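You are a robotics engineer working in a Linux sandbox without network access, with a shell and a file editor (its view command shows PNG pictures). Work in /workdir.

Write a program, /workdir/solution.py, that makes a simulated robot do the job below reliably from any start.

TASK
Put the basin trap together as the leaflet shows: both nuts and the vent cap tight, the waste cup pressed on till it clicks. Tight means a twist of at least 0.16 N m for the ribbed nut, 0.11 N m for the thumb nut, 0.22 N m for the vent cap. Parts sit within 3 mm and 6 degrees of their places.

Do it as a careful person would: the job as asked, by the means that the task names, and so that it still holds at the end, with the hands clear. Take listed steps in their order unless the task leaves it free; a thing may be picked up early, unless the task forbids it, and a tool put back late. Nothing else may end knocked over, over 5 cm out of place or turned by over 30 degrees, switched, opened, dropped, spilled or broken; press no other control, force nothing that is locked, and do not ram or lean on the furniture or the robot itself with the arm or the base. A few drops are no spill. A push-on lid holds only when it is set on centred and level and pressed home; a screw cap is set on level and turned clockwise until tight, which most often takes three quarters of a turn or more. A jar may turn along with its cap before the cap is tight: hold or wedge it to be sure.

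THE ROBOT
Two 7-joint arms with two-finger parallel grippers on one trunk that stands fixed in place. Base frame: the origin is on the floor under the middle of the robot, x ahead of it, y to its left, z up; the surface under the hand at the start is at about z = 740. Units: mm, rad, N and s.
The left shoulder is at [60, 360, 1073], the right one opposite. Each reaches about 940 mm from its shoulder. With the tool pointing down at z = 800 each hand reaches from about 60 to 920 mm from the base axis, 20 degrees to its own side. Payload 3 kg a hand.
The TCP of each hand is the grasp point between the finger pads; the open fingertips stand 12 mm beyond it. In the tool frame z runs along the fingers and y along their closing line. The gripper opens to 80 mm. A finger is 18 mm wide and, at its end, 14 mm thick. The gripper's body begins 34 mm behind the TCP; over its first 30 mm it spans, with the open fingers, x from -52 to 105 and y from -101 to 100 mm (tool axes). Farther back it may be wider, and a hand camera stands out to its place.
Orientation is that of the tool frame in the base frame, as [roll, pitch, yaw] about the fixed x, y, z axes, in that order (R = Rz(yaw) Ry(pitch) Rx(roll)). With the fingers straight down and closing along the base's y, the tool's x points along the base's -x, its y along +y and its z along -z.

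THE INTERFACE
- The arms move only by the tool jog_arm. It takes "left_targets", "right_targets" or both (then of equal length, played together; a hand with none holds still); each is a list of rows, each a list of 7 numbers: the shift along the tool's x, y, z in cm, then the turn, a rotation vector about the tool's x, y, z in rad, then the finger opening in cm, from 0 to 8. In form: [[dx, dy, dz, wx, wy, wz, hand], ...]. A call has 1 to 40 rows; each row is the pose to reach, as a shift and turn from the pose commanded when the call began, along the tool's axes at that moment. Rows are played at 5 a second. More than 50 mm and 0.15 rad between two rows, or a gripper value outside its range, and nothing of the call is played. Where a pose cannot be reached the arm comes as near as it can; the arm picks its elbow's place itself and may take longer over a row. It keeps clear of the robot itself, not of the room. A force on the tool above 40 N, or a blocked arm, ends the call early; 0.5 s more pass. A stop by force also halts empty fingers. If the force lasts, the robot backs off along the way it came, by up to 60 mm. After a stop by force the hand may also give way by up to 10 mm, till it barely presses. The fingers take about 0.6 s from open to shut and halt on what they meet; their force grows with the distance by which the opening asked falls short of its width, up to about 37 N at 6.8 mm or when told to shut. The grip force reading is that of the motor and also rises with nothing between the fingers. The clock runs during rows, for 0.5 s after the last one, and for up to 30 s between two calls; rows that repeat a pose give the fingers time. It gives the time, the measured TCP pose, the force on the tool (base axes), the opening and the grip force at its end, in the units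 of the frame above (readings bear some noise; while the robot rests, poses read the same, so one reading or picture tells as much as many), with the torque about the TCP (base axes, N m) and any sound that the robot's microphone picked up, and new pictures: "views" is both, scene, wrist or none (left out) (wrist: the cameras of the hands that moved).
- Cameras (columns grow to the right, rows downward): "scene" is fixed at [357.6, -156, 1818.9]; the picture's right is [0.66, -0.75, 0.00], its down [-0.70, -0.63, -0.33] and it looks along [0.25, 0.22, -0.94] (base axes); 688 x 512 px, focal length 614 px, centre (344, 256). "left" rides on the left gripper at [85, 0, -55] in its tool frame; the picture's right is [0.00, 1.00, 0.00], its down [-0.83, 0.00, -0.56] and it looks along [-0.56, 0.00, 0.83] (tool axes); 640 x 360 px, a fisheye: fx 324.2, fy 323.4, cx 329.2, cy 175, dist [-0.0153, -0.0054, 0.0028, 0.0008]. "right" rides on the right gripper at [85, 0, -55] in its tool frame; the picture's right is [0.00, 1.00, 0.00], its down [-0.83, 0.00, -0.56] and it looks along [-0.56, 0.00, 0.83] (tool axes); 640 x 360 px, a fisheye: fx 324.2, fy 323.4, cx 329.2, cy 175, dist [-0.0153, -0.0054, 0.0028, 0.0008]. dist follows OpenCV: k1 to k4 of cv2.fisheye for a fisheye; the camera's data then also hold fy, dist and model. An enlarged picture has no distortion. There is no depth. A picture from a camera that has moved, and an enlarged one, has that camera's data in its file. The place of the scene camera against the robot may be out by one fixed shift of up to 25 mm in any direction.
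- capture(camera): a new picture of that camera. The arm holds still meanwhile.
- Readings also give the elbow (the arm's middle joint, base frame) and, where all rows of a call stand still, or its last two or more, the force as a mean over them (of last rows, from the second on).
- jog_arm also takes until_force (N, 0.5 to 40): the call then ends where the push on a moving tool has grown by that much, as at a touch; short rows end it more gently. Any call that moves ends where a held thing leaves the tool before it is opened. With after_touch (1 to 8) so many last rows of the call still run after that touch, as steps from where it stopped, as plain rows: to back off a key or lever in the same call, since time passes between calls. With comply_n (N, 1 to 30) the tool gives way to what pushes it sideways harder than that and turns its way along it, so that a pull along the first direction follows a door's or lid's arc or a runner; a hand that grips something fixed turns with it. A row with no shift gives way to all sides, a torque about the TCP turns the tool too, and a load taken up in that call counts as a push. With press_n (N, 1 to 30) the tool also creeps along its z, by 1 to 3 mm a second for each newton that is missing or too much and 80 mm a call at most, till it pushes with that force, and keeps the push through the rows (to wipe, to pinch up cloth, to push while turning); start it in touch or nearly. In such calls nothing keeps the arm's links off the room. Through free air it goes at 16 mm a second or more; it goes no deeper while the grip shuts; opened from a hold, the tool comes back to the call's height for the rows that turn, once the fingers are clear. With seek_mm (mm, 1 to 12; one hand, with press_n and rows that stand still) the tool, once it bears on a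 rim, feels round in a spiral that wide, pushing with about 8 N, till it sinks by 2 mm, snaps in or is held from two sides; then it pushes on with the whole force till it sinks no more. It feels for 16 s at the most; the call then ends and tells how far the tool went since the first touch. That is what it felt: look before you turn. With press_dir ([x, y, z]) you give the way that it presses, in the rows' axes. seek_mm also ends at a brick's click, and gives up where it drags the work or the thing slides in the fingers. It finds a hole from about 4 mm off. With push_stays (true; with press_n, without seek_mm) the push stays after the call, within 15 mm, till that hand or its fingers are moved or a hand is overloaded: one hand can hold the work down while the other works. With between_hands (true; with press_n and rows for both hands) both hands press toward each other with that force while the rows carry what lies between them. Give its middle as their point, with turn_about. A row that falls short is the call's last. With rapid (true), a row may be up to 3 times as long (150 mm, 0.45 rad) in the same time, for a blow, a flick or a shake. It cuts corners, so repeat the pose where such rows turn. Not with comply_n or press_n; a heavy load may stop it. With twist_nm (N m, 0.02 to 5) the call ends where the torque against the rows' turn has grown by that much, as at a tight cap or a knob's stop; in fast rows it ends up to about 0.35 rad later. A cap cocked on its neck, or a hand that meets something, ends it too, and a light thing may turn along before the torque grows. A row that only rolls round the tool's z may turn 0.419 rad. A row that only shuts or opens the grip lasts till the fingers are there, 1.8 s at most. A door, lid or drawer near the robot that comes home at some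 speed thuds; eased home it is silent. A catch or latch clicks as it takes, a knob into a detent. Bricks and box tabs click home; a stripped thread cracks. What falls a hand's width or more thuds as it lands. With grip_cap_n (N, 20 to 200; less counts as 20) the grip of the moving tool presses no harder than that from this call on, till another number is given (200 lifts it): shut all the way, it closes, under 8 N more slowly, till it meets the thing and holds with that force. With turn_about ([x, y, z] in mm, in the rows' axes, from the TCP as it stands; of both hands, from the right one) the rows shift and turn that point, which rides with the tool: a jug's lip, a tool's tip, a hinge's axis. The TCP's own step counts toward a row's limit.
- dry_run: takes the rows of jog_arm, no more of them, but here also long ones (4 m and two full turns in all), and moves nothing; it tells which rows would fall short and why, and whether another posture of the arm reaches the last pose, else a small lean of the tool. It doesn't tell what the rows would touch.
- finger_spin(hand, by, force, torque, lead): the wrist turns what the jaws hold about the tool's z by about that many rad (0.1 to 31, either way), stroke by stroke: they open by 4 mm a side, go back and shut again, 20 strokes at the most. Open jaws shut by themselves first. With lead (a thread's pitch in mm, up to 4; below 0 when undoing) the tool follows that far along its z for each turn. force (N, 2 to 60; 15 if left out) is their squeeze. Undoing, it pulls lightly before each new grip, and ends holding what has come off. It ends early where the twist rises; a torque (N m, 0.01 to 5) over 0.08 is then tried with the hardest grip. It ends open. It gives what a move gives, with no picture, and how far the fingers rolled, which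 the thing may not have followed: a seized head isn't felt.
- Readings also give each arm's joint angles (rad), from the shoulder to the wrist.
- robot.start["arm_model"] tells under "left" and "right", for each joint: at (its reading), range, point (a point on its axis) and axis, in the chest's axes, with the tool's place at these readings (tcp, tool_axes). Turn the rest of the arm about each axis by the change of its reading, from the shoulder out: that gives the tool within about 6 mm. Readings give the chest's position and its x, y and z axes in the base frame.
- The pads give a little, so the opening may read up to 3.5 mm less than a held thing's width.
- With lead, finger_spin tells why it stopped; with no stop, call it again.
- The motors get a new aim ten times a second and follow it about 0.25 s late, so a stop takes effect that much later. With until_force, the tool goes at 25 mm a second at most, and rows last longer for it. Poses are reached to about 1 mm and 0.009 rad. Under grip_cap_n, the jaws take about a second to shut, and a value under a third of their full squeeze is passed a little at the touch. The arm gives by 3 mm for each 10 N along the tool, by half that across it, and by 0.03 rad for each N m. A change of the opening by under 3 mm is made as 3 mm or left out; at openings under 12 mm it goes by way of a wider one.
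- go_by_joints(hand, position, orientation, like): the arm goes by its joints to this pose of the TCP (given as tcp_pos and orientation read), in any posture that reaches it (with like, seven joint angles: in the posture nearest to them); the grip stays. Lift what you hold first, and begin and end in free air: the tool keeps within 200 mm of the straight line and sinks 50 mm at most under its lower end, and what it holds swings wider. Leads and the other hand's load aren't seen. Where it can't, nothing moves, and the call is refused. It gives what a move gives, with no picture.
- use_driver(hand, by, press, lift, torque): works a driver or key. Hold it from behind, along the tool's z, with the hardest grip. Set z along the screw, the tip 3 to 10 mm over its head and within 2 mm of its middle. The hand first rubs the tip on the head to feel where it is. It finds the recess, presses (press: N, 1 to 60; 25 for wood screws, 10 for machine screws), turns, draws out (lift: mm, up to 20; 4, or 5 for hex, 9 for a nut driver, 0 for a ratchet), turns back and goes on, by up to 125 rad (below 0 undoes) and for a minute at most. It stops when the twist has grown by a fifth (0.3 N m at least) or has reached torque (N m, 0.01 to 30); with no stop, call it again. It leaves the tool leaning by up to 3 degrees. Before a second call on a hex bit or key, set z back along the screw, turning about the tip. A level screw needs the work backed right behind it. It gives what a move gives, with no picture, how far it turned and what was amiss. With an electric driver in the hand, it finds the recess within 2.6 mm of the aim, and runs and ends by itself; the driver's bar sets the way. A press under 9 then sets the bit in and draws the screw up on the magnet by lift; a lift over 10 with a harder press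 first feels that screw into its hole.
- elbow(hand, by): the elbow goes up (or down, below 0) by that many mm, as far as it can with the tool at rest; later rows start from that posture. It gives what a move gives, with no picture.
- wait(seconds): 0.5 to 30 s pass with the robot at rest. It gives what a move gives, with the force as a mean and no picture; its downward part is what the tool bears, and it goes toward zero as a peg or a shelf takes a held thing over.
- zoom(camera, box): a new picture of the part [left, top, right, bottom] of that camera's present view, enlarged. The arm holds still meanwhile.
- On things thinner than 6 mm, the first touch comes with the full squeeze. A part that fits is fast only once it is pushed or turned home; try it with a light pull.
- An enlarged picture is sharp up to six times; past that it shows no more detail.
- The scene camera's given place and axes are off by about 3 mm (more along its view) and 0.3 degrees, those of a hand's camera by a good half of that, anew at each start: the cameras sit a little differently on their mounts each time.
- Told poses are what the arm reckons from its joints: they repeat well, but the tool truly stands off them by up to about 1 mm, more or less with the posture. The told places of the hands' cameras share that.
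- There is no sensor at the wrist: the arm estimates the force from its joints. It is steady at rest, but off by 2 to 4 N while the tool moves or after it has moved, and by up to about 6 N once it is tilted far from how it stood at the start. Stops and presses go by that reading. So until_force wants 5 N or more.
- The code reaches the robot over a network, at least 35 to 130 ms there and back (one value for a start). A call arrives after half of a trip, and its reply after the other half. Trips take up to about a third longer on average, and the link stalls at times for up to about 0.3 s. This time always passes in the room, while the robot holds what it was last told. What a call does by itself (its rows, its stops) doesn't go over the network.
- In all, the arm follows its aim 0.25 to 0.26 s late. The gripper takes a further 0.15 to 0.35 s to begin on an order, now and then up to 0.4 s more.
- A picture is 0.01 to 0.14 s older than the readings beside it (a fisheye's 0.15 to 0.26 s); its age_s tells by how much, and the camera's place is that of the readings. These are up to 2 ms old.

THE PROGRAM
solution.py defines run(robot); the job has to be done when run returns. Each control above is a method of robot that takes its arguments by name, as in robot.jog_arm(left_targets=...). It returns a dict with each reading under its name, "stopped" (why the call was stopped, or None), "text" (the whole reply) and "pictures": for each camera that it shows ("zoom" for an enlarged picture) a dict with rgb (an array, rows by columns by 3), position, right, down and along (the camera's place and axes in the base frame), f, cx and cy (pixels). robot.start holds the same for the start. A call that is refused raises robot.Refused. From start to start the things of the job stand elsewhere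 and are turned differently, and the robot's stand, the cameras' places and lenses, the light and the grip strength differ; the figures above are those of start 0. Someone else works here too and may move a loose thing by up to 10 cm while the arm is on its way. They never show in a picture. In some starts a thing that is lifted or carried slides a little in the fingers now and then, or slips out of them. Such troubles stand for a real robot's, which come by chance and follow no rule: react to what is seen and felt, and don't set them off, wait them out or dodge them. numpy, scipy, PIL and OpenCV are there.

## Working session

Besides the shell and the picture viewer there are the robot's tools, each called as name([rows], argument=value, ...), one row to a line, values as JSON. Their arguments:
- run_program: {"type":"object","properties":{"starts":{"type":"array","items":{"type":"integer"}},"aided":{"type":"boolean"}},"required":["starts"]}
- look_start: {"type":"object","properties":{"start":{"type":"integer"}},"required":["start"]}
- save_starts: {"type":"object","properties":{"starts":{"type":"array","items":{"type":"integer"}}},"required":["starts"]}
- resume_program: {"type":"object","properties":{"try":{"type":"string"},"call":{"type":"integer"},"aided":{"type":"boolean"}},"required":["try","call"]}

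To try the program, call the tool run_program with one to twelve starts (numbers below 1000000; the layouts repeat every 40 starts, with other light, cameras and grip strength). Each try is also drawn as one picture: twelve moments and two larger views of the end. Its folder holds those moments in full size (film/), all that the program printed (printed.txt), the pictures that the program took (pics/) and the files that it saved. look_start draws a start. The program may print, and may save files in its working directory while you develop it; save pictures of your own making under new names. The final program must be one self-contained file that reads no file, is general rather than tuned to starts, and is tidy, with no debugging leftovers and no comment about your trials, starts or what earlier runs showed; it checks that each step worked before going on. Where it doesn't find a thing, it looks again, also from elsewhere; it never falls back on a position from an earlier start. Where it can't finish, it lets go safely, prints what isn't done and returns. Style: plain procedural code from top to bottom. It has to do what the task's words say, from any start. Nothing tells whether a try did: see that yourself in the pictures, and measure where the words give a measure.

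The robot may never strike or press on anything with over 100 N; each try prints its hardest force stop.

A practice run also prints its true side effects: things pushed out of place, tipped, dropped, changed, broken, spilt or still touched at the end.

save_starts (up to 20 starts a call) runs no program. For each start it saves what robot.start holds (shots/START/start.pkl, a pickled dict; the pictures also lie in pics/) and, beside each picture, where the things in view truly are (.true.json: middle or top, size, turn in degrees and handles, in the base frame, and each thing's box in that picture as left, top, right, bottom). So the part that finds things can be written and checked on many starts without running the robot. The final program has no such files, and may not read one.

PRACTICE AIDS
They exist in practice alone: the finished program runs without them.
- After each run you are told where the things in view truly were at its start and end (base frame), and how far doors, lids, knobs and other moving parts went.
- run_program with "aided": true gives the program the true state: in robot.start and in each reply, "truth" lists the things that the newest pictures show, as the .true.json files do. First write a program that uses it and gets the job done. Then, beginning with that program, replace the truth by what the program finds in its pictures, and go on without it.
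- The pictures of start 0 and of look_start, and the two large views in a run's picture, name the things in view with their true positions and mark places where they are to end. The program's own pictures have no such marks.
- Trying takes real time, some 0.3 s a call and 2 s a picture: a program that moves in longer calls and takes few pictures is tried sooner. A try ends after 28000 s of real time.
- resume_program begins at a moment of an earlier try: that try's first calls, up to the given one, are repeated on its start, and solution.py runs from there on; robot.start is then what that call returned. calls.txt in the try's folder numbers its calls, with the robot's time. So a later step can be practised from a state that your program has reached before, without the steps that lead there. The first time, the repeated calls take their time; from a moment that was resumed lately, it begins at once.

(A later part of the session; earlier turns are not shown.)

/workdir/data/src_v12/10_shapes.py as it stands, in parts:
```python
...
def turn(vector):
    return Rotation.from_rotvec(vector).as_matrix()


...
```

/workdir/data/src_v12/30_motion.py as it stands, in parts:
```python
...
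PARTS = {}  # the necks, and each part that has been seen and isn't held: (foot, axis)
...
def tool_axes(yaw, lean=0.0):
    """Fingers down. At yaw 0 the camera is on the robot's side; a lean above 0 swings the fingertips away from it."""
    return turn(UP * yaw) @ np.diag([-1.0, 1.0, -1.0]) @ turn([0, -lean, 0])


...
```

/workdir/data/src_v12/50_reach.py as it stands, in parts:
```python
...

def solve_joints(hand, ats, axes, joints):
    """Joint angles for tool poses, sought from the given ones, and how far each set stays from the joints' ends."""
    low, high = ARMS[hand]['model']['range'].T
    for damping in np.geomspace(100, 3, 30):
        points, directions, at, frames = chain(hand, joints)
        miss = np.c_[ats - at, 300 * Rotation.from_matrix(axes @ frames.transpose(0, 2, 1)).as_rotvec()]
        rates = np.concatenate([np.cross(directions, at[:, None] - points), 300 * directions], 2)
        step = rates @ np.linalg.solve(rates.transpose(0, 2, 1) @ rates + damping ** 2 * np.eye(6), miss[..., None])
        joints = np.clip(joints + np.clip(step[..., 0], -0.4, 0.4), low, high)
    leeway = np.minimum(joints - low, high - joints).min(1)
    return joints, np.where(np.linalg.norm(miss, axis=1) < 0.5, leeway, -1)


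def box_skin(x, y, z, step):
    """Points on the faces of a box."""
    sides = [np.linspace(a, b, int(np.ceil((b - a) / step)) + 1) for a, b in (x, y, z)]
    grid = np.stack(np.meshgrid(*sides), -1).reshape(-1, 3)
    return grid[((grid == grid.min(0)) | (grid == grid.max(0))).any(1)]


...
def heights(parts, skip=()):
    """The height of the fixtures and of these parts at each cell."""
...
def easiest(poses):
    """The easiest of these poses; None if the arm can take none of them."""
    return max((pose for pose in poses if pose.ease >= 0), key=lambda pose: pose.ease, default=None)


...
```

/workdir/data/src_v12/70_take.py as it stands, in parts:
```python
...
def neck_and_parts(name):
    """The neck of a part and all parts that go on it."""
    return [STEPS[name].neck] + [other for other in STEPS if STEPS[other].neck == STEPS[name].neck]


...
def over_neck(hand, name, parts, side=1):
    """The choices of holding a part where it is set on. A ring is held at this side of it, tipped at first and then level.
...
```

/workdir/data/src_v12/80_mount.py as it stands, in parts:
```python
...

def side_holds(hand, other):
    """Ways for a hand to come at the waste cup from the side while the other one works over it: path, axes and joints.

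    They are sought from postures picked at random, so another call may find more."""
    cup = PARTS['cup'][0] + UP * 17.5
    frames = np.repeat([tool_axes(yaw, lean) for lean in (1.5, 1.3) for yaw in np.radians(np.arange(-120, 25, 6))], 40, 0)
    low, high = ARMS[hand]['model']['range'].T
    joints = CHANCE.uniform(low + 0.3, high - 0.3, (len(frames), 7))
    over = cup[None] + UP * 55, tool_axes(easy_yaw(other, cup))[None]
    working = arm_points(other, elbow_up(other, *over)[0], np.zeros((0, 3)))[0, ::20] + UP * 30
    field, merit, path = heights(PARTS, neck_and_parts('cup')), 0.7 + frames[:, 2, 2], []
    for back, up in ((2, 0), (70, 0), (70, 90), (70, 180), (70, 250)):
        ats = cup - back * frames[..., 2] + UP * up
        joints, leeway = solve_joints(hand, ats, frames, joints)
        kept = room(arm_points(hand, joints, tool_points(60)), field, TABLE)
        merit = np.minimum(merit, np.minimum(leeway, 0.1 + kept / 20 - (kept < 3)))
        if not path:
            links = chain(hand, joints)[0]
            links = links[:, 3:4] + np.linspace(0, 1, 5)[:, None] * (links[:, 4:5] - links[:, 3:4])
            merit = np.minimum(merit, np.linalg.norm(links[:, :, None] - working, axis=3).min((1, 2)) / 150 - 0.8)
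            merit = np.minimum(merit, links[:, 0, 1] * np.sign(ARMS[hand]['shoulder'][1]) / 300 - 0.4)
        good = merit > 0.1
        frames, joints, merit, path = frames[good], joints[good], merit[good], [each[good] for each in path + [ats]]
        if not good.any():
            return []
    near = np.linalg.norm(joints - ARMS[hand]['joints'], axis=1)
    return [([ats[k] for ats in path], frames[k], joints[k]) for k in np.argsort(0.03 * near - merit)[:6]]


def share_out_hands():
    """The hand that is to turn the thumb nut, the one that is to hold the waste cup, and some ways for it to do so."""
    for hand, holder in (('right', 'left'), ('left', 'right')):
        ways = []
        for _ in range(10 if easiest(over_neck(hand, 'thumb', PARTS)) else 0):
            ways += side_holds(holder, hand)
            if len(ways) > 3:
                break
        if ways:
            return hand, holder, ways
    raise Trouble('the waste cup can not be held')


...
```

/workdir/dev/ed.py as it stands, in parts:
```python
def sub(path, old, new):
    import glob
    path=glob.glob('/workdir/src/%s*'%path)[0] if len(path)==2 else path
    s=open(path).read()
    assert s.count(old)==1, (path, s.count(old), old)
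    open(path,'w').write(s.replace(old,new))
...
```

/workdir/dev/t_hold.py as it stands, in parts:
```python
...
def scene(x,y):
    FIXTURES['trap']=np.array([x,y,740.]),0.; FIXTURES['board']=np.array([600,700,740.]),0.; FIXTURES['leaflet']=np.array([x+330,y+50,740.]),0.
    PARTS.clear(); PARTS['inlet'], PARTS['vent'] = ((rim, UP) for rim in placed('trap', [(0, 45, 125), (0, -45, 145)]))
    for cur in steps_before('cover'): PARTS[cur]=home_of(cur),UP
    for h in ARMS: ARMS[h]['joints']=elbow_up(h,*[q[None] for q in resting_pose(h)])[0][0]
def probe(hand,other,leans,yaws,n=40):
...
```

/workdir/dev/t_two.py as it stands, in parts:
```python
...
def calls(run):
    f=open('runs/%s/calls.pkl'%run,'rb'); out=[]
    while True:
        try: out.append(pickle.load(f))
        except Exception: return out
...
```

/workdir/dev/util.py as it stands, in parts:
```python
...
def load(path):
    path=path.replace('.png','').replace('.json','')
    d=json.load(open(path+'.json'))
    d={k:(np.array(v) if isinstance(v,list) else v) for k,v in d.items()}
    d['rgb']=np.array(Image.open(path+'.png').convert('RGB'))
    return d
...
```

```bash
cd /workdir; cat dev/t_hold.py dev/t_hold3.py dev/util.py dev/log.py dev/rs.sh dev/mk.sh dev/ed.py; nproc
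```

```text
import sys; sys.path.insert(0,'dev')
from t_grip import *
setup(11)
print(ARMS['right']['model']['range'].T)
def scene(x,y):
    FIXTURES['trap']=np.array([x,y,740.]),0.; FIXTURES['board']=np.array([600,700,740.]),0.; FIXTURES['leaflet']=np.array([x+330,y+50,740.]),0.
    PARTS.clear(); PARTS['inlet'], PARTS['vent'] = ((rim, UP) for rim in placed('trap', [(0, 45, 125), (0, -45, 145)]))
    for cur in steps_before('cover'): PARTS[cur]=home_of(cur),UP
    for h in ARMS: ARMS[h]['joints']=elbow_up(h,*[q[None] for q in resting_pose(h)])[0][0]
def probe(hand,other,leans,yaws,n=40):
    cup = PARTS['cup'][0] + UP * 17.5
    ly=np.repeat([(l,y) for l in leans for y in yaws],n,0)
    frames = np.array([tool_axes(np.radians(y), l) for l,y in ly])
    low, high = ARMS[hand]['model']['range'].T
    joints = np.random.default_rng(0).uniform(low + 0.3, high - 0.3, (len(frames), 7))
    over = cup[None] + UP * 55, tool_axes(easy_yaw(other, cup))[None]
    working = arm_points(other, elbow_up(other, *over)[0], np.zeros((0, 3)))[0, ::20] + UP * 30
    field=heights(PARTS, neck_and_parts('cup')); cols=[]
    for back, up in ((2, 0), (70, 0), (70, 90), (70, 180), (70, 250)):
        ats = cup - back * frames[..., 2] + UP * up
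        joints, leeway = solve_joints(hand, ats, frames, joints)
        kept = room(arm_points(hand, joints, tool_points(60)), field, TABLE)
        if not cols:
            links = chain(hand, joints)[0]; j0=joints.copy()
            links = links[:, 3:4] + np.linspace(0, 1, 5)[:, None] * (links[:, 4:5] - links[:, 3:4])
            cols+=[np.linalg.norm(links[:, :, None] - working, axis=3).min((1, 2)) / 150 - 0.8, links[:, 0, 1] * np.sign(ARMS[hand]['shoulder'][1]) / 300 - 0.4]
        cols+=[leeway,0.1 + kept / 20 - (kept < 3)]
    cols=np.array(cols).T; m=cols.min(1)
    seen=set()
    for k in np.argsort(-m):
        if tuple(ly[k]) in seen: continue
        seen.add(tuple(ly[k])); print('   ',ly[k],'%.2f'%m[k],cols[k],j0[k])
        if len(seen)>5: break
if __name__=='__main__':
  for x,y in ((690,120),(690,170),(790,20),(790,70),(740,120)):
    scene(x,y); print(x,y); probe('right','left',(1.5,1.4,1.3,1.2,1.1),range(-40,50,5))
import sys; sys.path.insert(0,'dev')
from t_hold import *
for x,y in ((640,170),(690,120),(690,170),(740,70),(740,120),(740,170),(790,-30),(790,20),(790,70),(790,120),(790,170),(590,20)):
    scene(x,y); t=time.time()
    try: a,b,w=share_out_hands(); print(x,y,a,b,len(w),[round(float(np.degrees(np.arctan2(q[1][1,2],q[1][0,2])))) for q in w],'%.0fs'%(time.time()-t))
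    except Trouble as e: print(x,y,e)
import json, numpy as np, glob, os
from PIL import Image
def load(path):
    path=path.replace('.png','').replace('.json','')
    d=json.load(open(path+'.json'))
    d={k:(np.array(v) if isinstance(v,list) else v) for k,v in d.items()}
    d['rgb']=np.array(Image.open(path+'.png').convert('RGB'))
    return d
def montage(ims,out,cols,size=None):
    import cv2
    if size: ims=[cv2.resize(i,(size,int(i.shape[0]*size/i.shape[1])),interpolation=cv2.INTER_AREA) for i in ims]
    h=max(i.shape[0] for i in ims); w=max(i.shape[1] for i in ims)
    S=np.zeros((h*((len(ims)+cols-1)//cols),w*min(cols,len(ims)),3),np.uint8)
    for k,i in enumerate(ims): S[(k//cols)*h:(k//cols)*h+i.shape[0],(k%cols)*w:(k%cols)*w+i.shape[1]]=i if i.ndim==3 else i[...,None]
    Image.fromarray(S).save(out)
def lib(upto='99'):
    ns={}
    for f in sorted(glob.glob('/workdir/src/*.py')):
        if os.path.basename(f)[:2]<=upto: exec(compile(open(f).read(),f,'exec'),ns)
    return ns
def sdata(i):
    import pickle, cv2
    d=pickle.load(open('/workdir/data/survey_%d.pkl'%i,'rb'))
    for p in d['pics']: p['rgb']=cv2.imdecode(p['rgb'],1)
    return d
NAMES={'inlet pipe':'pipe','blue washer':'washer','red ring':'ring','valve seat':'seat','valve float':'float','black gasket':'gasket','strainer':'strainer','drain cover':'cover','ribbed nut':'nut','vent cap':'cap','waste cup':'cup','thumb nut':'thumb','ribbed board':'board','leaflet':'leaflet'}
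def state(path):
    """the library with a saved state loaded"""
    import pickle, types
    L=lib(); s=pickle.load(open(glob.glob('/workdir/runs/'+path)[0],'rb'))
    for h in L['ARMS']: L['ARMS'][h].update(s['ARMS'][h])
    for k in ('FIXTURES','PARTS','LAST_SEEN'): L[k].update(s[k])
    L['MOUNTED'].extend(s['MOUNTED']); B=L['BARE']; B[:]=np.unpackbits(s['BARE'])[:B.size].reshape(B.shape)>0
    np.set_printoptions(suppress=True,precision=2,linewidth=200)
    return L


# ---- development only
import pickle as _pk, time as _tm, sys as _sys, traceback as _tb
np.set_printoptions(suppress=True,linewidth=250,precision=2)
_N={'inlet pipe':'pipe','blue washer':'washer','red ring':'ring','valve seat':'seat','valve float':'float','black gasket':'gasket','strainer':'strainer','drain cover':'cover','ribbed nut':'nut','vent cap':'cap','waste cup':'cup','thumb nut':'thumb'}
_calls=open('calls.pkl','wb'); _said=set(); _T={}; _c=[0,0,0.0]; _f=open('log.txt','w')
def _log(*a): print('[%d t%.0f]'%(_c[0],_c[2]),*a,file=_f); _f.flush()
def _who():
    fr=_sys._getframe(2); n=[]
    while fr and len(n)<2:
        x=fr.f_code.co_name
        if x not in('follow','move','pass_over','close_up','measure','call','<lambda>','fit_part','wrapped','<listcomp>','<genexpr>'): n.append(x)
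        fr=fr.f_back
    return '<'.join(n)
class _Spy:
    def __init__(s,r): s.r=r; s.start=r.start; s.Refused=r.Refused
    def __getattr__(s,name):
        fn=getattr(s.r,name)
        def call(**k):
            try: r=fn(**k)
            except s.r.Refused as e: _log(name,'REFUSED',e); raise
            _c[0]+=1; _c[2]=r.get('time_s',_c[2])
            for t in r.get('truth',[]) or []:
                if t['name'] in _N:
                    n=_N[t['name']]; old=_T.get(n); _T[n]=(_c[0],t)
                    if old and n in MOUNTED and n in THREADS and t['yaw']!=old[1]['yaw']: _log('YAW',n,old[1]['yaw'],'->',t['yaw'])
            if name in('zoom','capture','dry_run'): return r
            _pk.dump((_c[0],name,_who(),k,{a:b for a,b in r.items() if a not in('pictures','truth','text')}),_calls); _calls.flush()
            h=k.get('hand') or ('left' if 'left_targets' in k else 'right')
            extra=[l[:160] for l in r['text'].split('\n') if not l.startswith(('left_','right_','chest','time_s','stops so far','left joints','right joints','truth'))]
            extra=['TOUCH' if 'changed by as much' in e else e for e in extra if not e.startswith('stops so far') and not('leant' in e and e in _said)]; _said.update(extra)
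            opts={a:b for a,b in k.items() if a in('until_force','by','lead','torque','press_n')}
            if extra or opts or name!='jog_arm' or 'travel' not in _who():
                _log(_who(),name if name!='jog_arm' else '',h[0],np.array(r[h+'_tcp_pos']),'w',r[h+'_width'],'F',np.array(r[h+'_ft_force']),opts or '',extra or '')
            return r
        return call
def overlay(pic,name,foot,axis,above=-12,stack=(),text=''):
    im=pic['rgb'].copy(); Fm=swing(UP,axis)
    if 'hidden' in pic: im[pic['hidden']>0]=im[pic['hidden']>0]//2+np.uint8([60,0,0])
    P,T,W=visible_edges(name,(pic['position']-foot)@Fm,above,stack)
    for (u,v),w in zip(project(pic,foot+P@Fm.T),W):
        if abs(u)<5000 and abs(v)<5000: cv2.circle(im,(int(round(u)),int(round(v))),2,(255,0,255) if w==1 else (0,255,255),-1)
    cv2.putText(im,text,(5,30),0,1,(255,255,0),2)
    return im
_fit=fit_part
def fit_part(picture,name,foot,axis=UP,sideways=6.0,depth=4.0,tilt=0.0,above=-12,stack=()):
    out=_fit(picture,name,foot,axis,sideways,depth,tilt,above,stack); f,a,q,sup=out; _c[1]+=1; who=_who().split('<')[0]
    k=dict(depth=depth,tilt=tilt,above=above,stack=stack)
    cv2.imwrite('fit_%03d_%s.jpg'%(_c[1],name),overlay(picture,name,f,a,above,stack,'%d %s %s %.2f'%(_c[1],name,who,q))[...,::-1],[1,80])
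    p={x:y for x,y in picture.items() if x!='edges'}; p['rgb']=cv2.imencode('.jpg',p['rgb'],[1,97,cv2.IMWRITE_JPEG_SAMPLING_FACTOR,cv2.IMWRITE_JPEG_SAMPLING_FACTOR_444])[1]; p['hidden']=cv2.imencode('.png',p['hidden'])[1]
    h=min(ARMS,key=lambda h:np.linalg.norm(ARMS[h]['at']-picture['position'])); R=ARMS[h]['axes']
    tr=_T.get(name); tr=tr[1] if tr and tr[0]==_c[0] else None
    _pk.dump(dict(pic=p,name=name,foot=foot,axis=axis,sideways=sideways,k=k,out=tuple(out),who=who,tint=ARMS[h].get('table tint'),true=tr),open('fit_%03d_%s.pkl'%(_c[1],name),'wb'))
    col=''
    if name in STEPS and 'table tint' in ARMS[h] and 'inlet' in PARTS: col='col %.2f'%colour_share(picture,ARMS[h]['table tint'],name,out)
    _log('  FIT',_c[1],who,name,f,'d(tool)',np.round((f-foot)@R,1),'tilt',np.round(np.degrees(a@R)[:2],1),'up %.0f'%np.degrees(tilt_of(a)),'share %.2f sup %.0f'%(q,sup),col,' true %s tilt %s'%(tr['centre'],tr['tilt']) if tr else '')
    return out
_as_view=as_view; _v=[0]
def as_view(picture,at,axes,width):
    _v[0]+=1; p=dict(picture,rgb=cv2.imencode('.png',picture['rgb'])[1]); _pk.dump((p,at,axes,width),open('view_%03d.pkl'%_v[0],'wb'))
    cv2.imwrite('view_%03d.jpg'%_v[0],picture['rgb'][...,::-1]); return _as_view(picture,at,axes,width)
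def _state(): return _pk.dumps(dict(ARMS=ARMS,FIXTURES=FIXTURES,PARTS=PARTS,LAST_SEEN=LAST_SEEN,MOUNTED=MOUNTED,BARE=np.packbits(BARE)))
def _wrap(name,after=None):
    fn=globals()[name]
    def wrapped(*a,**k):
        tag=' '.join(x for x in a if isinstance(x,str))
        if name not in('clear_away','find_parts','make_handy'): _log('==',name,tag)
        if name in('mount','screw_thumb_nut','bring'): open('state_%d.pkl'%_c[0],'wb').write(_state())
        try: r=fn(*a,**k)
        except Trouble as t: _log('!! TROUBLE in',name,t); raise
        if after: _log('  ->',after(r,*a))
        return r
    globals()[name]=wrapped
_wrap('mount'); _wrap('make_handy'); _wrap('bring',lambda r,*a:r); _wrap('search',lambda r,robot,n:PARTS[n]); _wrap('in_place',lambda r,*a:bool(r)); _wrap('clear_away'); _wrap('screw_thumb_nut')
_wrap('calibrate',lambda r,robot,h:ARMS[h]['lens_shift'])
_wrap('survey',lambda r,*a:{n:(p[0][:2].round().tolist(),round(float(p[1]),2)) for n,p in FIXTURES.items()})
_wrap('find_parts',lambda r,*a:' '.join('%s%s%.2f%s'%(n,v[0].round().astype(int).tolist(),v[2],'' if v[1][2]>.99 else ' axis %s'%v[1]) for n,v in r.items()))
_run=run
def run(robot):
    t=_tm.time()
    try: _run(_Spy(robot))
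    except Exception: _log(_tb.format_exc()); raise
    _log('END mounted',len(MOUNTED),'real %.0f s cpu %.0f s'%(_tm.time()-t,_tm.process_time()))
#!/bin/bash
# dev/rs.sh TRY CALL [TRY CALL ...] < extra : dev build with those states inlined; extra defines run() and calls restore(robot)
cd /workdir
python3 - "$@" > /tmp/extra.py <<'PY'
import sys,base64,zlib
a=sys.argv[1:]
b=[(int(c),base64.b64encode(zlib.compress(open('/workdir/runs/%s/state_%s.pkl'%(t,c),'rb').read())).decode()) for t,c in zip(a[::2],a[1::2])]
print('''
def restore(robot):
    import pickle,base64,zlib
    all_=[(c,pickle.loads(zlib.decompress(base64.b64decode(b)))) for c,b in %r]
    c,s=min(all_,key=lambda cs:sum(np.linalg.norm(cs[1]['ARMS'][h]['at']-robot.start[h+'_tcp_pos']) for h in ARMS if h+'_tcp_pos' in robot.start))
    for h in ARMS: ARMS[h].update(s['ARMS'][h])
    FIXTURES.update(s['FIXTURES']); PARTS.update(s['PARTS']); LAST_SEEN.update(s['LAST_SEEN']); MOUNTED.extend(s['MOUNTED'])
    BARE[:]=np.unpackbits(s['BARE'])[:BARE.size].reshape(BARE.shape)>0
    [ARMS[h].setdefault('aim',ARMS[h]['at']) for h in ARMS]; note(robot.start); _c[0]=c
'''%b)
PY
cat >> /tmp/extra.py
dev/mk.sh /tmp/extra.py
#!/bin/bash
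# dev build: src + logging (+ extra file given as argument); 'final' = src only
cd /workdir
if [ "$1" = final ]; then cat src/*.py > solution.py; else cat src/*.py $1 dev/log.py > solution.py; fi
python3 -m py_compile solution.py && python3 dev/lint.py
def sub(path, old, new):
    import glob
    path=glob.glob('/workdir/src/%s*'%path)[0] if len(path)==2 else path
    s=open(path).read()
    assert s.count(old)==1, (path, s.count(old), old)
    open(path,'w').write(s.replace(old,new))
def redef(path, name, new):
    """replace the top-level function name by the text new"""
    import glob, re
    path=glob.glob('/workdir/src/%s*'%path)[0]
    s=open(path).read()
    m=re.search(r'^def %s\(.*?(?=^\S|\Z)'%name, s[s.index('def %s('%name):].replace('def %s('%name,'def %s('%name,1), re.S|re.M)
    a=s.index('def %s('%name); rest=s[a+4:]; e=re.search(r'^\S',rest[rest.index('\n'):],re.M)
    b=a+4+rest.index('\n')+e.start() if e else len(s)
    open(path,'w').write(s[:a]+(new.strip('\n')+'\n\n\n' if new.strip() else '')+s[b:])
2
```

```bash
cd /workdir; cat > /tmp/t_bump.py <<'E'
import sys,glob,pickle; sys.path.insert(0,'dev')
import numpy as np, util
L=util.lib(); globals().update(L)
np.set_printoptions(suppress=True,precision=2,linewidth=200)
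B=box_skin((-20, 20), (44, 92), (-150, -106), 16) @ turn([0,0,-2.36])
out=[]
for f in sorted(glob.glob('runs/0[4-8]*/calls.pkl')):
    fh=open(f,'rb'); best=None
    while True:
        try: c,name,who,k,r=pickle.load(fh)
        except Exception: break
        if 'right_tcp_pos' in r:
            R=Rotation.from_euler('xyz',r['right_orientation']).as_matrix()
            z=(np.array(r['right_tcp_pos'])+B@R.T)[:,2].min()
            if best is None or z<best[0]: best=(z,f,c,who,np.round(np.arcsin(-R[2,0]),2),np.array(r['right_tcp_pos']),r['stopped'])
    if best: out.append(best)
out.sort(key=lambda b:b[0])
for b in out[:12]: print(b)
print(len(out))
E
python3 /tmp/t_bump.py
```

```text
(np.float64(729.6093647438391), 'runs/053_start414/calls.pkl', 102, 'jog_arm<put_down', np.float64(-1.5), array([478.4, -38.8, 801.3]), "stopped in row 7 (right hand): the force on the tool changed by as much as was asked; the commanded pose now lies on the row's line, as far along as the tool got")
(np.float64(743.2577845944722), 'runs/053_start401/calls.pkl', 369, 'jog_arm<put_down', np.float64(-1.1), array([ 546.5, -314. ,  765.7]), "stopped in row 7 (right hand): the force on the tool changed by as much as was asked; the commanded pose now lies on the row's line, as far along as the tool got")
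(np.float64(750.0426460709494), 'runs/053_start411/calls.pkl', 480, 'jog_arm<take', np.float64(-1.0), array([363.5,  34.1, 759.6]), None)
(np.float64(751.7384518927325), 'runs/053_start404/calls.pkl', 544, 'jog_arm<take', np.float64(-1.0), array([ 659.8, -420.1,  760.9]), None)
(np.float64(755.1218955678419), 'runs/047_start283/calls.pkl', 92, 'put_down<bring', np.float64(-1.3), array([417.2, -67. , 802.8]), "stopped in row 7 (right hand): the force on the tool changed by as much as was asked; the commanded pose now lies on the row's line, as far along as the tool got")
(np.float64(755.2483094318283), 'runs/053_start413/calls.pkl', 569, 'jog_arm<put_down', np.float64(-1.0), array([570.3, -98.5, 764.3]), "stopped in row 7 (right hand): the force on the tool changed by as much as was asked; the commanded pose now lies on the row's line, as far along as the tool got")
(np.float64(758.1312441341787), 'runs/058_start567/calls.pkl', 234, 'put_down<bring', np.float64(-1.0), array([ 513.6, -460.8,  767.7]), "stopped in row 7 (right hand): the force on the tool changed by as much as was asked; the commanded pose now lies on the row's line, as far along as the tool got")
(np.float64(759.6597520738861), 'runs/042_start123/calls.pkl', 366, 'take<bring', np.float64(-0.9), array([472.6, -77.9, 755.9]), None)
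(np.float64(760.427114493974), 'runs/040_start40/calls.pkl', 183, 'take<bring', np.float64(-0.9), array([ 513.3, -180.1,  756.5]), None)
(np.float64(762.1873478323138), 'runs/066_start228/calls.pkl', 203, 'put_down<bring', np.float64(-0.9), array([469.4, -38.7, 758.3]), "stopped in row 7 (right hand): the force on the tool changed by as much as was asked; the commanded pose now lies on the row's line, as far along as the tool got")
(np.float64(762.328312714197), 'runs/053_start406/calls.pkl', 270, 'jog_arm<put_down', np.float64(-0.9), array([508.7, 202. , 758.8]), "stopped in row 7 (right hand): the force on the tool changed by as much as was asked; the commanded pose now lies on the row's line, as far along as the tool got")
(np.float64(764.7877206943936), 'runs/053_start417/calls.pkl', 314, 'jog_arm<put_down', np.float64(-0.9), array([450.6, -67.5, 760.5]), "stopped in row 7 (right hand): the force on the tool changed by as much as was asked; the commanded pose now lies on the row's line, as far along as the tool got")
232
```

```bash
cd /workdir; ls runs | tail -40; ls runs/085_start73 | grep -v fit_ | grep -v view_ | head -40
```

```text
077_start743
077_start744
077_start745
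077_start746
077_start747
077_start748
077_start749
077_start760
077_start761
078_start741
079_start741
080_start747
081_start222
082_start747
083_start222
084_start30
084_start31
084_start32
084_start33
084_start34
084_start35
084_start36
084_start37
084_start38
084_start39
085_start33
085_start36
085_start70
085_start71
085_start72
085_start73
085_start74
085_start75
085_start76
085_start77
085_start78
085_start79
086_start73
087_start73
088_start73
calls.pkl
calls.txt
film
film.png
log.txt
pics
printed.txt
solution.py
state_120.pkl
state_145.pkl
state_167.pkl
state_184.pkl
state_201.pkl
state_226.pkl
state_248.pkl
state_266.pkl
state_283.pkl
state_297.pkl
state_305.pkl
state_316.pkl
state_318.pkl
state_331.pkl
state_357.pkl
state_359.pkl
state_378.pkl
state_380.pkl
state_393.pkl
state_414.pkl
state_55.pkl
state_68.pkl
state_78.pkl
state_98.pkl
```

```bash
cd /workdir; grep -n -E "^\[(9[6-9]|10[0-6]) " runs/053_start414/log.txt | cut -c1-230; python3 - <<'E'
import pickle
fh=open('/workdir/runs/053_start414/calls.pkl','rb')
while True:
    try: c,name,who,k,r=pickle.load(fh)
    except Exception: break
    if c in (101,102): print(c,name,who,r['right_tcp_pos'],r['right_orientation'],r['right_joint angles'],k['right_targets'][-1] if 'right_targets' in k else '')
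E
ls runs/088_start73 | head -30; sed -n 1,40p runs/088_start73/log.txt | cut -c1-220
```

```text
83:[96 t291] jog_arm<take  r [467.1  -3.9 758.7] w 53.8 F [0.9 1.9 1.4] {'until_force': 8} 
84:[97 t293] jog_arm<take  r [467.1  -3.9 758.8] w 30.8 F [0.9 1.8 1.3]  
85:[98 t295] jog_arm<take  r [467.6  -3.8 784. ] w 30.8 F [-1.6  2.4  1.7]  
86:[101 t304] raise_elbow<travel elbow r [477.6 -38.2 821. ] w 30.8 F [ 0.3  3.2 -0.1] {'by': 200} ['right hand out of reach, approached as far as the arm can: row 1']
87:[102 t306] jog_arm<put_down  r [478.4 -38.8 801.3] w 30.8 F [-0.3  4.6  3.2] {'until_force': 6} ['TOUCH']
88:[103 t308] jog_arm<let_go  r [478.5 -38.8 801.3] w 43.7 F [-0.5  4.6  3.2]  
89:[104 t310] jog_arm<let_go  r [478.3 -39.1 856.6] w 43.7 F [-2.2  3.9 -0.3]  
90:[104 t310]   -> True
91:[105 t311] jog_arm<park  r [478.2 -39.  867.9] w 43.7 F [-1.8  4.7  1.7]  
92:[106 t318] jog_arm<park  r [ 350.2 -431.3 1122.9] w 43.7 F [-0.8  1.8  3.8]  
101 elbow raise_elbow<travel [477.6, -38.2, 821.0] [-3.059, -1.497, -1.19] [0.799, 0.932, 0.269, 1.688, -1.19, 1.922, -0.393] 
102 jog_arm jog_arm<put_down [478.4, -38.8, 801.3] [3.127, -1.503, -1.094] [0.806, 0.983, 0.258, 1.653, -1.194, 1.916, -0.386] [-2.5365521150572694, -0.012096010603820439, 0.2056732433047584, 0.002034283967207183, 0.0027417978279492407, -0.006245566485239347, 0.0]
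calls.pkl
calls.txt
film
film.png
log.txt
o0.png
o1.png
o2.png
pics
printed.txt
solution.py
[306 t829] run<run wait r [688.5 164.1 917.9] w 40.1 F [1.6 1.5 0.2]  
[307 t831] run<run  l [ 690.5  165.4 1133.1] w 79.5 F [ 1.  -2.   1.6]  
[308 t833] run<run  l [ 650.6  129.1 1176.5] w 79.5 F [ 2.2 -2.1  1. ]  ['left hand out of reach, approached as far as the arm can: row 10 (row 10: the arm is stretched; short by 4.0 mm and 0.052 rad)']
[309 t834] run<run  l [ 648.6  129.3 1177.8] w 79.5 F [ 1.5 -1.   1.1]  ['left hand out of reach, approached as far as the arm can: row 1 (row 1: the arm is stretched; short by 5.0 mm and 0.07 rad)']
[311 t836] run<run  l [ 647.   129.1 1178.7] w 79.5 F [ 1.6 -2.1  0.3]  ['left hand out of reach, approached as far as the arm can: row 1 (row 1: the arm is stretched; short by 5.0 mm and 0.052 rad)']
[312 t840] run<run  l [ 539.2  400.  1189.3] w 79.5 F [0.3 0.5 1.4]  
[313 t842] run<run  l [ 539.4  399.8 1099.4] w 79.5 F [0.1 0.6 0.4]  
[315 t844] run<run  l [ 539.7  399.4 1189.8] w 79.5 F [ 1.1 -0.6  1.6]  
[316 t846] run<run  l [ 700.7  300.3 1190.1] w 79.5 F [ 1.8 -0.6  1.5]  
[317 t848] run<run  l [ 699.9  299.7 1120. ] w 79.5 F [ 0.6 -1.2  1.1]  
[319 t849] run<run  l [ 700.2  300.2 1189.5] w 79.5 F [-0.2 -0.9  0.3]  
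[319 t849] END mounted 10 real 49 s cpu 1 s
```

```bash
cd /workdir; cat > /tmp/t_p.py <<'E'
import sys; sys.path.insert(0,'dev')
from t_hold import *
for x,y in ((690,120),(690,170),(740,120),(790,70),(790,120),(790,170),(740,170)):
    scene(x,y); print(x,y,'right can turn:',bool(easiest(over_neck('right','thumb',PARTS)))); probe('right','left',(1.5,1.42),range(-42,25,6),30)
E
time python3 /tmp/t_p.py 2>&1 | cut -c1-190
```

```text
[[-2.86 -1.73 -2.86  0.1  -2.86 -0.58 -3.65]
 [ 2.86  1.73  2.86  3.04  2.86  3.12  2.08]]
690 120 right can turn: False
    [  1.5 -24. ] 0.11 [0.64 0.2  0.11 0.85 0.14 1.15 0.18 1.15 0.22 1.15 0.23 1.15] [ 0.34  1.5   1.18  1.13 -2.75  1.8   1.92]
    [ 1.42 -6.  ] 0.07 [0.51 0.43 0.11 0.85 0.07 1.15 0.17 1.15 0.28 1.15 0.38 1.15] [ 0.12  1.35  1.13  1.46 -2.71  1.51  1.96]
    [  1.42 -24.  ] 0.04 [0.48 0.17 0.07 0.85 0.04 1.15 0.13 1.15 0.11 1.15 0.12 1.15] [-2.73 -1.34 -2.17  1.13 -2.42  1.7   2.01]
    [1.42 6.  ] 0.03 [0.49 0.53 0.08 0.25 0.03 1.15 0.13 1.15 0.24 1.15 0.34 1.15] [ 0.02  1.28  1.1   1.56 -2.78  1.29  2.  ]
    [  1.5 -30. ] 0.03 [0.59 0.04 0.05 1.15 0.03 1.15 0.11 1.15 0.22 1.15 0.33 1.15] [ 0.59  1.35  0.77  0.91 -2.27  1.72  2.02]
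    [  1.42 -30.  ] 0.02 [0.49 0.04 0.04 1.15 0.02 1.15 0.1  1.15 0.22 1.15 0.34 1.15] [-2.52 -1.29 -2.46  0.92 -2.1   1.65  2.04]
690 170 right can turn: False
    [ 1.42 -6.  ] 0.09 [0.54 0.25 0.14 1.15 0.09 1.15 0.18 1.15 0.29 1.15 0.39 1.15] [ 0.31  1.38  1.08  1.21 -2.65  1.45  1.94]
    [1.42 6.  ] 0.05 [0.5  0.36 0.1  0.25 0.05 1.15 0.14 1.15 0.26 1.15 0.36 1.15] [ 0.19  1.31  1.05  1.35 -2.72  1.24  1.97]
    [  1.5 -18. ] 0.05 [0.66 0.05 0.1  1.15 0.05 1.15 0.13 1.15 0.24 1.15 0.34 1.15] [ 0.57  1.4   0.86  0.9  -2.45  1.56  1.98]
    [  1.42 -12.  ] 0.03 [0.56 0.17 0.11 1.15 0.1  1.15 0.05 1.15 0.03 1.15 0.04 1.15] [-2.75 -1.41 -2.08  1.09 -2.6   1.53  1.93]
    [  1.42 -18.  ] 0.03 [0.64 0.12 0.03 1.15 0.05 1.15 0.09 1.15 0.11 1.15 0.14 1.15] [-2.71 -1.59 -1.83  0.95 -2.83  1.64  1.81]
    [1.5 0. ] 0.01 [0.63 0.33 0.01 0.55 0.04 1.15 0.12 1.15 0.2  1.15 0.26 1.15] [ 0.22  1.42  1.13  1.3  -2.85  1.41  1.94]
740 120 right can turn: False
    [ 1.42 -6.  ] 0.12 [0.54 0.38 0.12 0.85 0.12 1.15 0.22 1.15 0.32 1.15 0.37 1.15] [ 0.17  1.41  1.13  1.24 -2.74  1.38  1.91]
    [  1.5 -24. ] 0.10 [0.73 0.1  0.11 0.85 0.13 1.15 0.17 1.15 0.21 1.15 0.22 1.15] [ 0.47  1.57  1.16  0.78 -2.76  1.6   1.86]
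    [  1.42 -24.  ] 0.08 [0.59 0.08 0.16 0.85 0.1  1.15 0.18 1.15 0.19 1.15 0.21 1.15] [-2.62 -1.43 -2.26  0.78 -2.39  1.51  1.92]
    [  1.5 -18. ] 0.03 [0.64 0.16 0.09 0.85 0.03 1.15 0.12 1.15 0.22 1.15 0.32 1.15] [ 0.43  1.37  0.88  0.98 -2.5   1.5   1.99]
    [  1.42 -18.  ] 0.02 [0.56 0.19 0.1  0.85 0.08 1.15 0.04 1.15 0.02 1.15 0.03 1.15] [-2.76 -1.4  -2.16  1.   -2.52  1.49  1.94]
    [1.5 0. ] 0.01 [0.61 0.43 0.01 0.55 0.04 1.15 0.13 1.15 0.22 1.15 0.29 1.15] [ 0.12  1.39  1.09  1.3  -2.85  1.31  1.97]
790 70 right can turn: False
    [ 1.42 -6.  ] 0.09 [0.53 0.45 0.15 0.85 0.09 1.15 0.18 1.15 0.3  1.15 0.4  1.15] [ 0.1   1.37  1.06  1.2  -2.71  1.25  1.93]
    [  1.5 -24. ] 0.08 [0.72 0.2  0.08 1.15 0.11 1.15 0.15 1.15 0.2  1.15 0.22 1.15] [ 0.35  1.56  1.16  0.81 -2.78  1.52  1.86]
    [  1.42 -24.  ] 0.06 [0.57 0.16 0.15 1.15 0.06 1.15 0.15 1.15 0.27 1.15 0.38 1.15] [ 0.44  1.4   0.81  0.8  -2.35  1.41  1.93]
    [  1.5 -18. ] 0.03 [0.63 0.26 0.09 0.85 0.03 1.15 0.12 1.15 0.22 1.15 0.32 1.15] [ 0.32  1.38  0.9   0.99 -2.56  1.41  1.98]
    [1.42 6.  ] 0.02 [0.52 0.57 0.02 0.25 0.04 1.15 0.16 1.15 0.29 1.15 0.38 1.15] [-0.01  1.37  1.09  1.29 -2.85  1.03  1.93]
    [1.5 0. ] 0.01 [0.58 0.49 0.04 0.55 0.01 1.15 0.1  1.15 0.21 1.15 0.31 1.15] [ 0.07  1.34  1.01  1.26 -2.83  1.17  2.01]
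790 120 right can turn: False
    [ 1.42 -6.  ] 0.10 [0.59 0.27 0.1  0.85 0.14 1.15 0.21 1.15 0.29 1.15 0.34 1.15] [ 0.28  1.5   1.13  0.91 -2.76  1.2   1.84]
    [1.42 6.  ] 0.08 [0.54 0.39 0.08 0.25 0.1  1.15 0.2  1.15 0.32 1.15 0.41 1.15] [ 0.17  1.42  1.05  1.05 -2.79  0.98  1.9 ]
    [  1.42 -12.  ] 0.05 [0.57 0.13 0.18 0.85 0.05 1.15 0.14 1.15 0.26 1.15 0.37 1.15] [ 0.49  1.43  0.77  0.71 -2.39  1.18  1.9 ]
    [1.5 0. ] 0.03 [0.63 0.33 0.03 0.55 0.05 1.15 0.14 1.15 0.23 1.15 0.3  1.15] [ 0.23  1.45  1.05  1.   -2.84  1.12  1.94]
    [  1.5 -12. ] 0.00 [0.71 0.16 0.   0.85 0.02 1.15 0.08 1.15 0.14 1.15 0.18 1.15] [ 0.39  1.59  1.18  0.72 -2.86  1.28  1.83]
    [1.42 0.  ] -0.08 [ 0.44 -0.08  0.    0.55  0.    1.15  0.14  1.15  0.3   1.15  0.45  1.15] [ 1.16  1.44 -1.09  0.95 -0.84  0.33  2.08]
790 170 right can turn: False
    [1.42 6.  ] 0.07 [0.63 0.09 0.07 0.25 0.15 1.15 0.3  1.15 0.46 1.15 0.6  1.15] [ 0.97  1.66 -1.3   0.47 -0.29  0.4   1.73]
    [1.5 6. ] -0.90 [ 0.68  0.09  0.01 -0.9   0.02  1.15  0.2   1.15  0.4   1.15  0.52  1.15] [-2.16 -1.72  1.64  0.46 -0.21  0.41  1.83]
    [ 1.42 18.  ] -0.95 [ 0.6   0.22  0.   -0.95  0.    1.15  0.14  1.15  0.29  1.15  0.4   1.15] [ 0.34  1.56  1.1   0.65 -2.86  0.61  1.82]
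    [ 1.42 24.  ] -1.00 [ 0.5   0.09 -1.    1.15  0.14  0.85  0.15  1.15  0.23  1.15  0.32  1.15] [-2.17 -1.73  1.48  0.6   0.82 -0.06  0.98]
    [  1.5 -42. ] -1.00 [ 1.08  0.23 -1.   -0.95 -1.    1.15 -1.    1.15 -1.    1.15 -1.    1.15] [ 0.8   1.73 -0.97  0.3  -0.09  1.61  1.61]
    [  1.5 -36. ] -1.00 [-0.47  0.07 -1.    1.15 -1.    1.15 -1.    1.15 -1.    1.15 -1.    1.15] [-2.61 -1.22 -2.09  0.67 -2.68  1.84  2.08]
740 170 right can turn: False
    [ 1.42 -6.  ] 0.14 [0.58 0.17 0.18 0.85 0.14 1.15 0.24 1.15 0.35 1.15 0.4  1.15] [ 0.39  1.48  1.08  0.91 -2.68  1.28  1.86]
    [  1.5 -12. ] 0.04 [0.68 0.04 0.18 1.15 0.08 1.15 0.16 1.15 0.14 1.15 0.14 1.15] [-2.56 -1.5  -2.25  0.66 -2.56  1.31  1.9 ]
    [  1.42 -12.  ] 0.04 [0.58 0.04 0.18 1.15 0.06 1.15 0.15 1.15 0.27 1.15 0.38 1.15] [ 0.6   1.44  0.77  0.68 -2.34  1.26  1.89]
    [ 1.5 -6. ] 0.02 [0.64 0.14 0.11 0.85 0.03 1.15 0.06 1.15 0.03 1.15 0.02 1.15] [-2.68 -1.41 -2.25  0.89 -2.6   1.27  1.96]
    [1.5 0. ] 0.00 [0.65 0.25 0.   0.55 0.03 1.15 0.1  1.15 0.18 1.15 0.24 1.15] [ 0.3   1.49  1.12  1.02 -2.86  1.24  1.9 ]
    [1.42 0.  ] -0.17 [ 0.68 -0.17  0.04  0.55  0.07  1.15  0.24  1.15  0.41  1.15  0.53  1.15] [ 1.37  1.69 -1.44  1.04  0.    0.32  1.66]
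real	0m23.134s
user	0m21.680s
sys	0m1.642s
```

```bash
cd /workdir; cat > /tmp/e.py <<'E'
import sys; sys.path.insert(0,'dev')
from ed import *
sub('50','''def solve_joints(hand, ats, axes, joints):
    """Joint angles for tool poses, sought from the given ones, and how far each set stays from the joints' ends."""''',
'''def solve_joints(hand, ats, axes, joints, margin=0.0):
    """Joint angles for tool poses, sought from the given ones, and how far each set stays from the joints' ends."""''')
sub('50','joints = np.clip(joints + np.clip(step[..., 0], -0.4, 0.4), low, high)','joints = np.clip(joints + np.clip(step[..., 0], -0.4, 0.4), low + margin, high - margin)')
sub('80','def side_holds(hand, other):','def side_holds(hand, other, lean):')
sub('80',"frames = np.repeat([tool_axes(yaw, lean) for lean in (1.5, 1.3) for yaw in np.radians(np.arange(-120, 25, 6))], 40, 0)","frames = np.repeat([tool_axes(yaw, lean) for yaw in np.radians(np.arange(-120, 25, 6))], 80, 0)")
sub('80',"field, merit, path = heights(PARTS, neck_and_parts('cup')), 0.7 + frames[:, 2, 2], []","field, merit, path = heights(PARTS, neck_and_parts('cup')), 0.63, []")
sub('80',"((2, 0), (70, 0)","((6, 0), (70, 0)")
sub('80',"joints, leeway = solve_joints(hand, ats, frames, joints)","joints, leeway = solve_joints(hand, ats, frames, joints, 0.11)")
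sub('80','''    """The hand that is to turn the thumb nut, the one that is to hold the waste cup, and some ways for it to do so."""''',
'''    """The hand that is to turn the thumb nut, the one that is to hold the waste cup, and some ways for it to do so.

    The flatter that one lies, the better its wrist keeps clear of the turning hand."""''')
sub('80','''        for _ in range(10 if easiest(over_neck(hand, 'thumb', PARTS)) else 0):
            ways += side_holds(holder, hand)''','''        for lean in [1.5] * 3 + [1.42] * 5 + [1.3] * 4 if easiest(over_neck(hand, 'thumb', PARTS)) else ():
            ways += side_holds(holder, hand, lean)''')
E
python3 /tmp/e.py
cat > dev/t_hold3.py <<'E'
import sys; sys.path.insert(0,'dev')
from t_hold import *
for x,y in ((640,170),(690,120),(690,170),(740,70),(740,120),(740,170),(790,-30),(790,20),(790,70),(790,120),(790,170),(590,20),(490,-135),(440,0),(500,150),(780,-130)):
    scene(x,y-45); t=time.time()
    try: a,b,w=share_out_hands(); print(x,y,a,b,len(w),[(round(float(np.degrees(np.arctan2(q[1][1,2],q[1][0,2])))),round(float(np.arccos(-q[1][2,2])),2),round(float(q[2][0]),1)) for q in w],'%.0fs'%(time.time()-t))
    except Trouble as e: print(x,y,e)
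E
python3 dev/t_hold3.py 2>&1 | cut -c1-220
```

```text
[[-2.86 -1.73 -2.86  0.1  -2.86 -0.58 -3.65]
 [ 2.86  1.73  2.86  3.04  2.86  3.12  2.08]]
640 170 right left 6 [(-90, 1.5, -0.9), (-102, 1.5, -0.8), (-96, 1.5, -0.9), (-90, 1.5, -1.0), (-90, 1.5, -1.0), (-102, 1.5, -0.9)] 2s
690 120 left right 9 [(-24, 1.5, 0.1), (-24, 1.5, 0.1), (-24, 1.5, 0.1), (-30, 1.5, 0.3), (-24, 1.5, 0.1), (-30, 1.5, 0.3), (-30, 1.5, 0.3), (-30, 1.5, 0.3), (-36, 1.5, 0.4)] 3s
690 170 left right 8 [(-18, 1.5, 0.2), (-18, 1.5, 0.2), (-18, 1.5, 0.2), (-18, 1.5, 0.2), (-18, 1.5, 0.2), (-18, 1.5, 0.2), (-24, 1.5, 0.4), (-24, 1.5, 0.4)] 3s
740 70 left right 5 [(-36, 1.5, 0.2), (-36, 1.5, 0.2), (-30, 1.5, 0.1), (-36, 1.5, 0.2), (-42, 1.5, 0.4)] 3s
740 120 left right 5 [(-30, 1.5, 0.3), (-18, 1.5, 0.1), (-18, 1.5, 0.1), (-30, 1.5, 0.3), (-30, 1.5, 0.3)] 1s
740 170 left right 6 [(-12, 1.5, 0.2), (-12, 1.5, 0.2), (-18, 1.5, 0.3), (-12, 1.5, 0.2), (-12, 1.5, 0.2), (-18, 1.5, 0.3)] 3s
790 -30 right left 6 [(-84, 1.5, -0.1), (-84, 1.5, -0.1), (-78, 1.5, -0.2), (-78, 1.5, -0.1), (-84, 1.5, -0.1), (-78, 1.5, -0.1)] 2s
790 20 left right 6 [(-42, 1.5, 0.3), (-30, 1.5, -0.0), (-42, 1.5, 0.3), (-36, 1.5, 0.1), (-36, 1.5, 0.1), (-36, 1.5, 0.1)] 1s
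790 70 left right 6 [(-30, 1.5, 0.2), (-24, 1.5, 0.1), (-24, 1.5, 0.1), (-24, 1.5, 0.1), (-24, 1.5, 0.1), (-30, 1.5, 0.2)] 1s
790 120 left right 5 [(-24, 1.5, 0.3), (-18, 1.5, 0.2), (-24, 1.5, 0.3), (-24, 1.5, 0.3), (-24, 1.5, 0.3)] 1s
790 170 left right 8 [(-12, 1.5, 0.3), (-12, 1.5, 0.2), (-12, 1.5, 0.2), (-12, 1.5, 0.3), (-12, 1.5, 0.3), (-12, 1.5, 0.3), (-12, 1.5, 0.2), (-12, 1.5, 0.2)] 4s
590 20 right left 6 [(-96, 1.5, -0.2), (-102, 1.5, -0.3), (-108, 1.5, -0.1), (-108, 1.5, -0.5), (-102, 1.5, -0.5), (-108, 1.5, -0.5)] 3s
490 -135 right left 6 [(-120, 1.5, -0.3), (-120, 1.5, -0.4), (-114, 1.5, -0.5), (-102, 1.5, -0.3), (-102, 1.5, -0.3), (-120, 1.5, -0.5)] 2s
440 0 right left 6 [(-108, 1.5, 0.0), (-108, 1.5, -0.1), (-114, 1.5, -0.2), (-114, 1.5, -0.3), (-120, 1.5, -0.4), (-108, 1.5, -0.5)] 2s
500 150 right left 6 [(-114, 1.5, -0.6), (-108, 1.5, -0.7), (-102, 1.5, -0.9), (-120, 1.5, -0.7), (-96, 1.5, -0.9), (-120, 1.5, -0.8)] 2s
780 -130 right left 6 [(-72, 1.5, -0.1), (-78, 1.5, -0.1), (-78, 1.5, -0.1), (-72, 1.5, -0.2), (-72, 1.5, -0.1), (-84, 1.5, -0.0)] 1s
```

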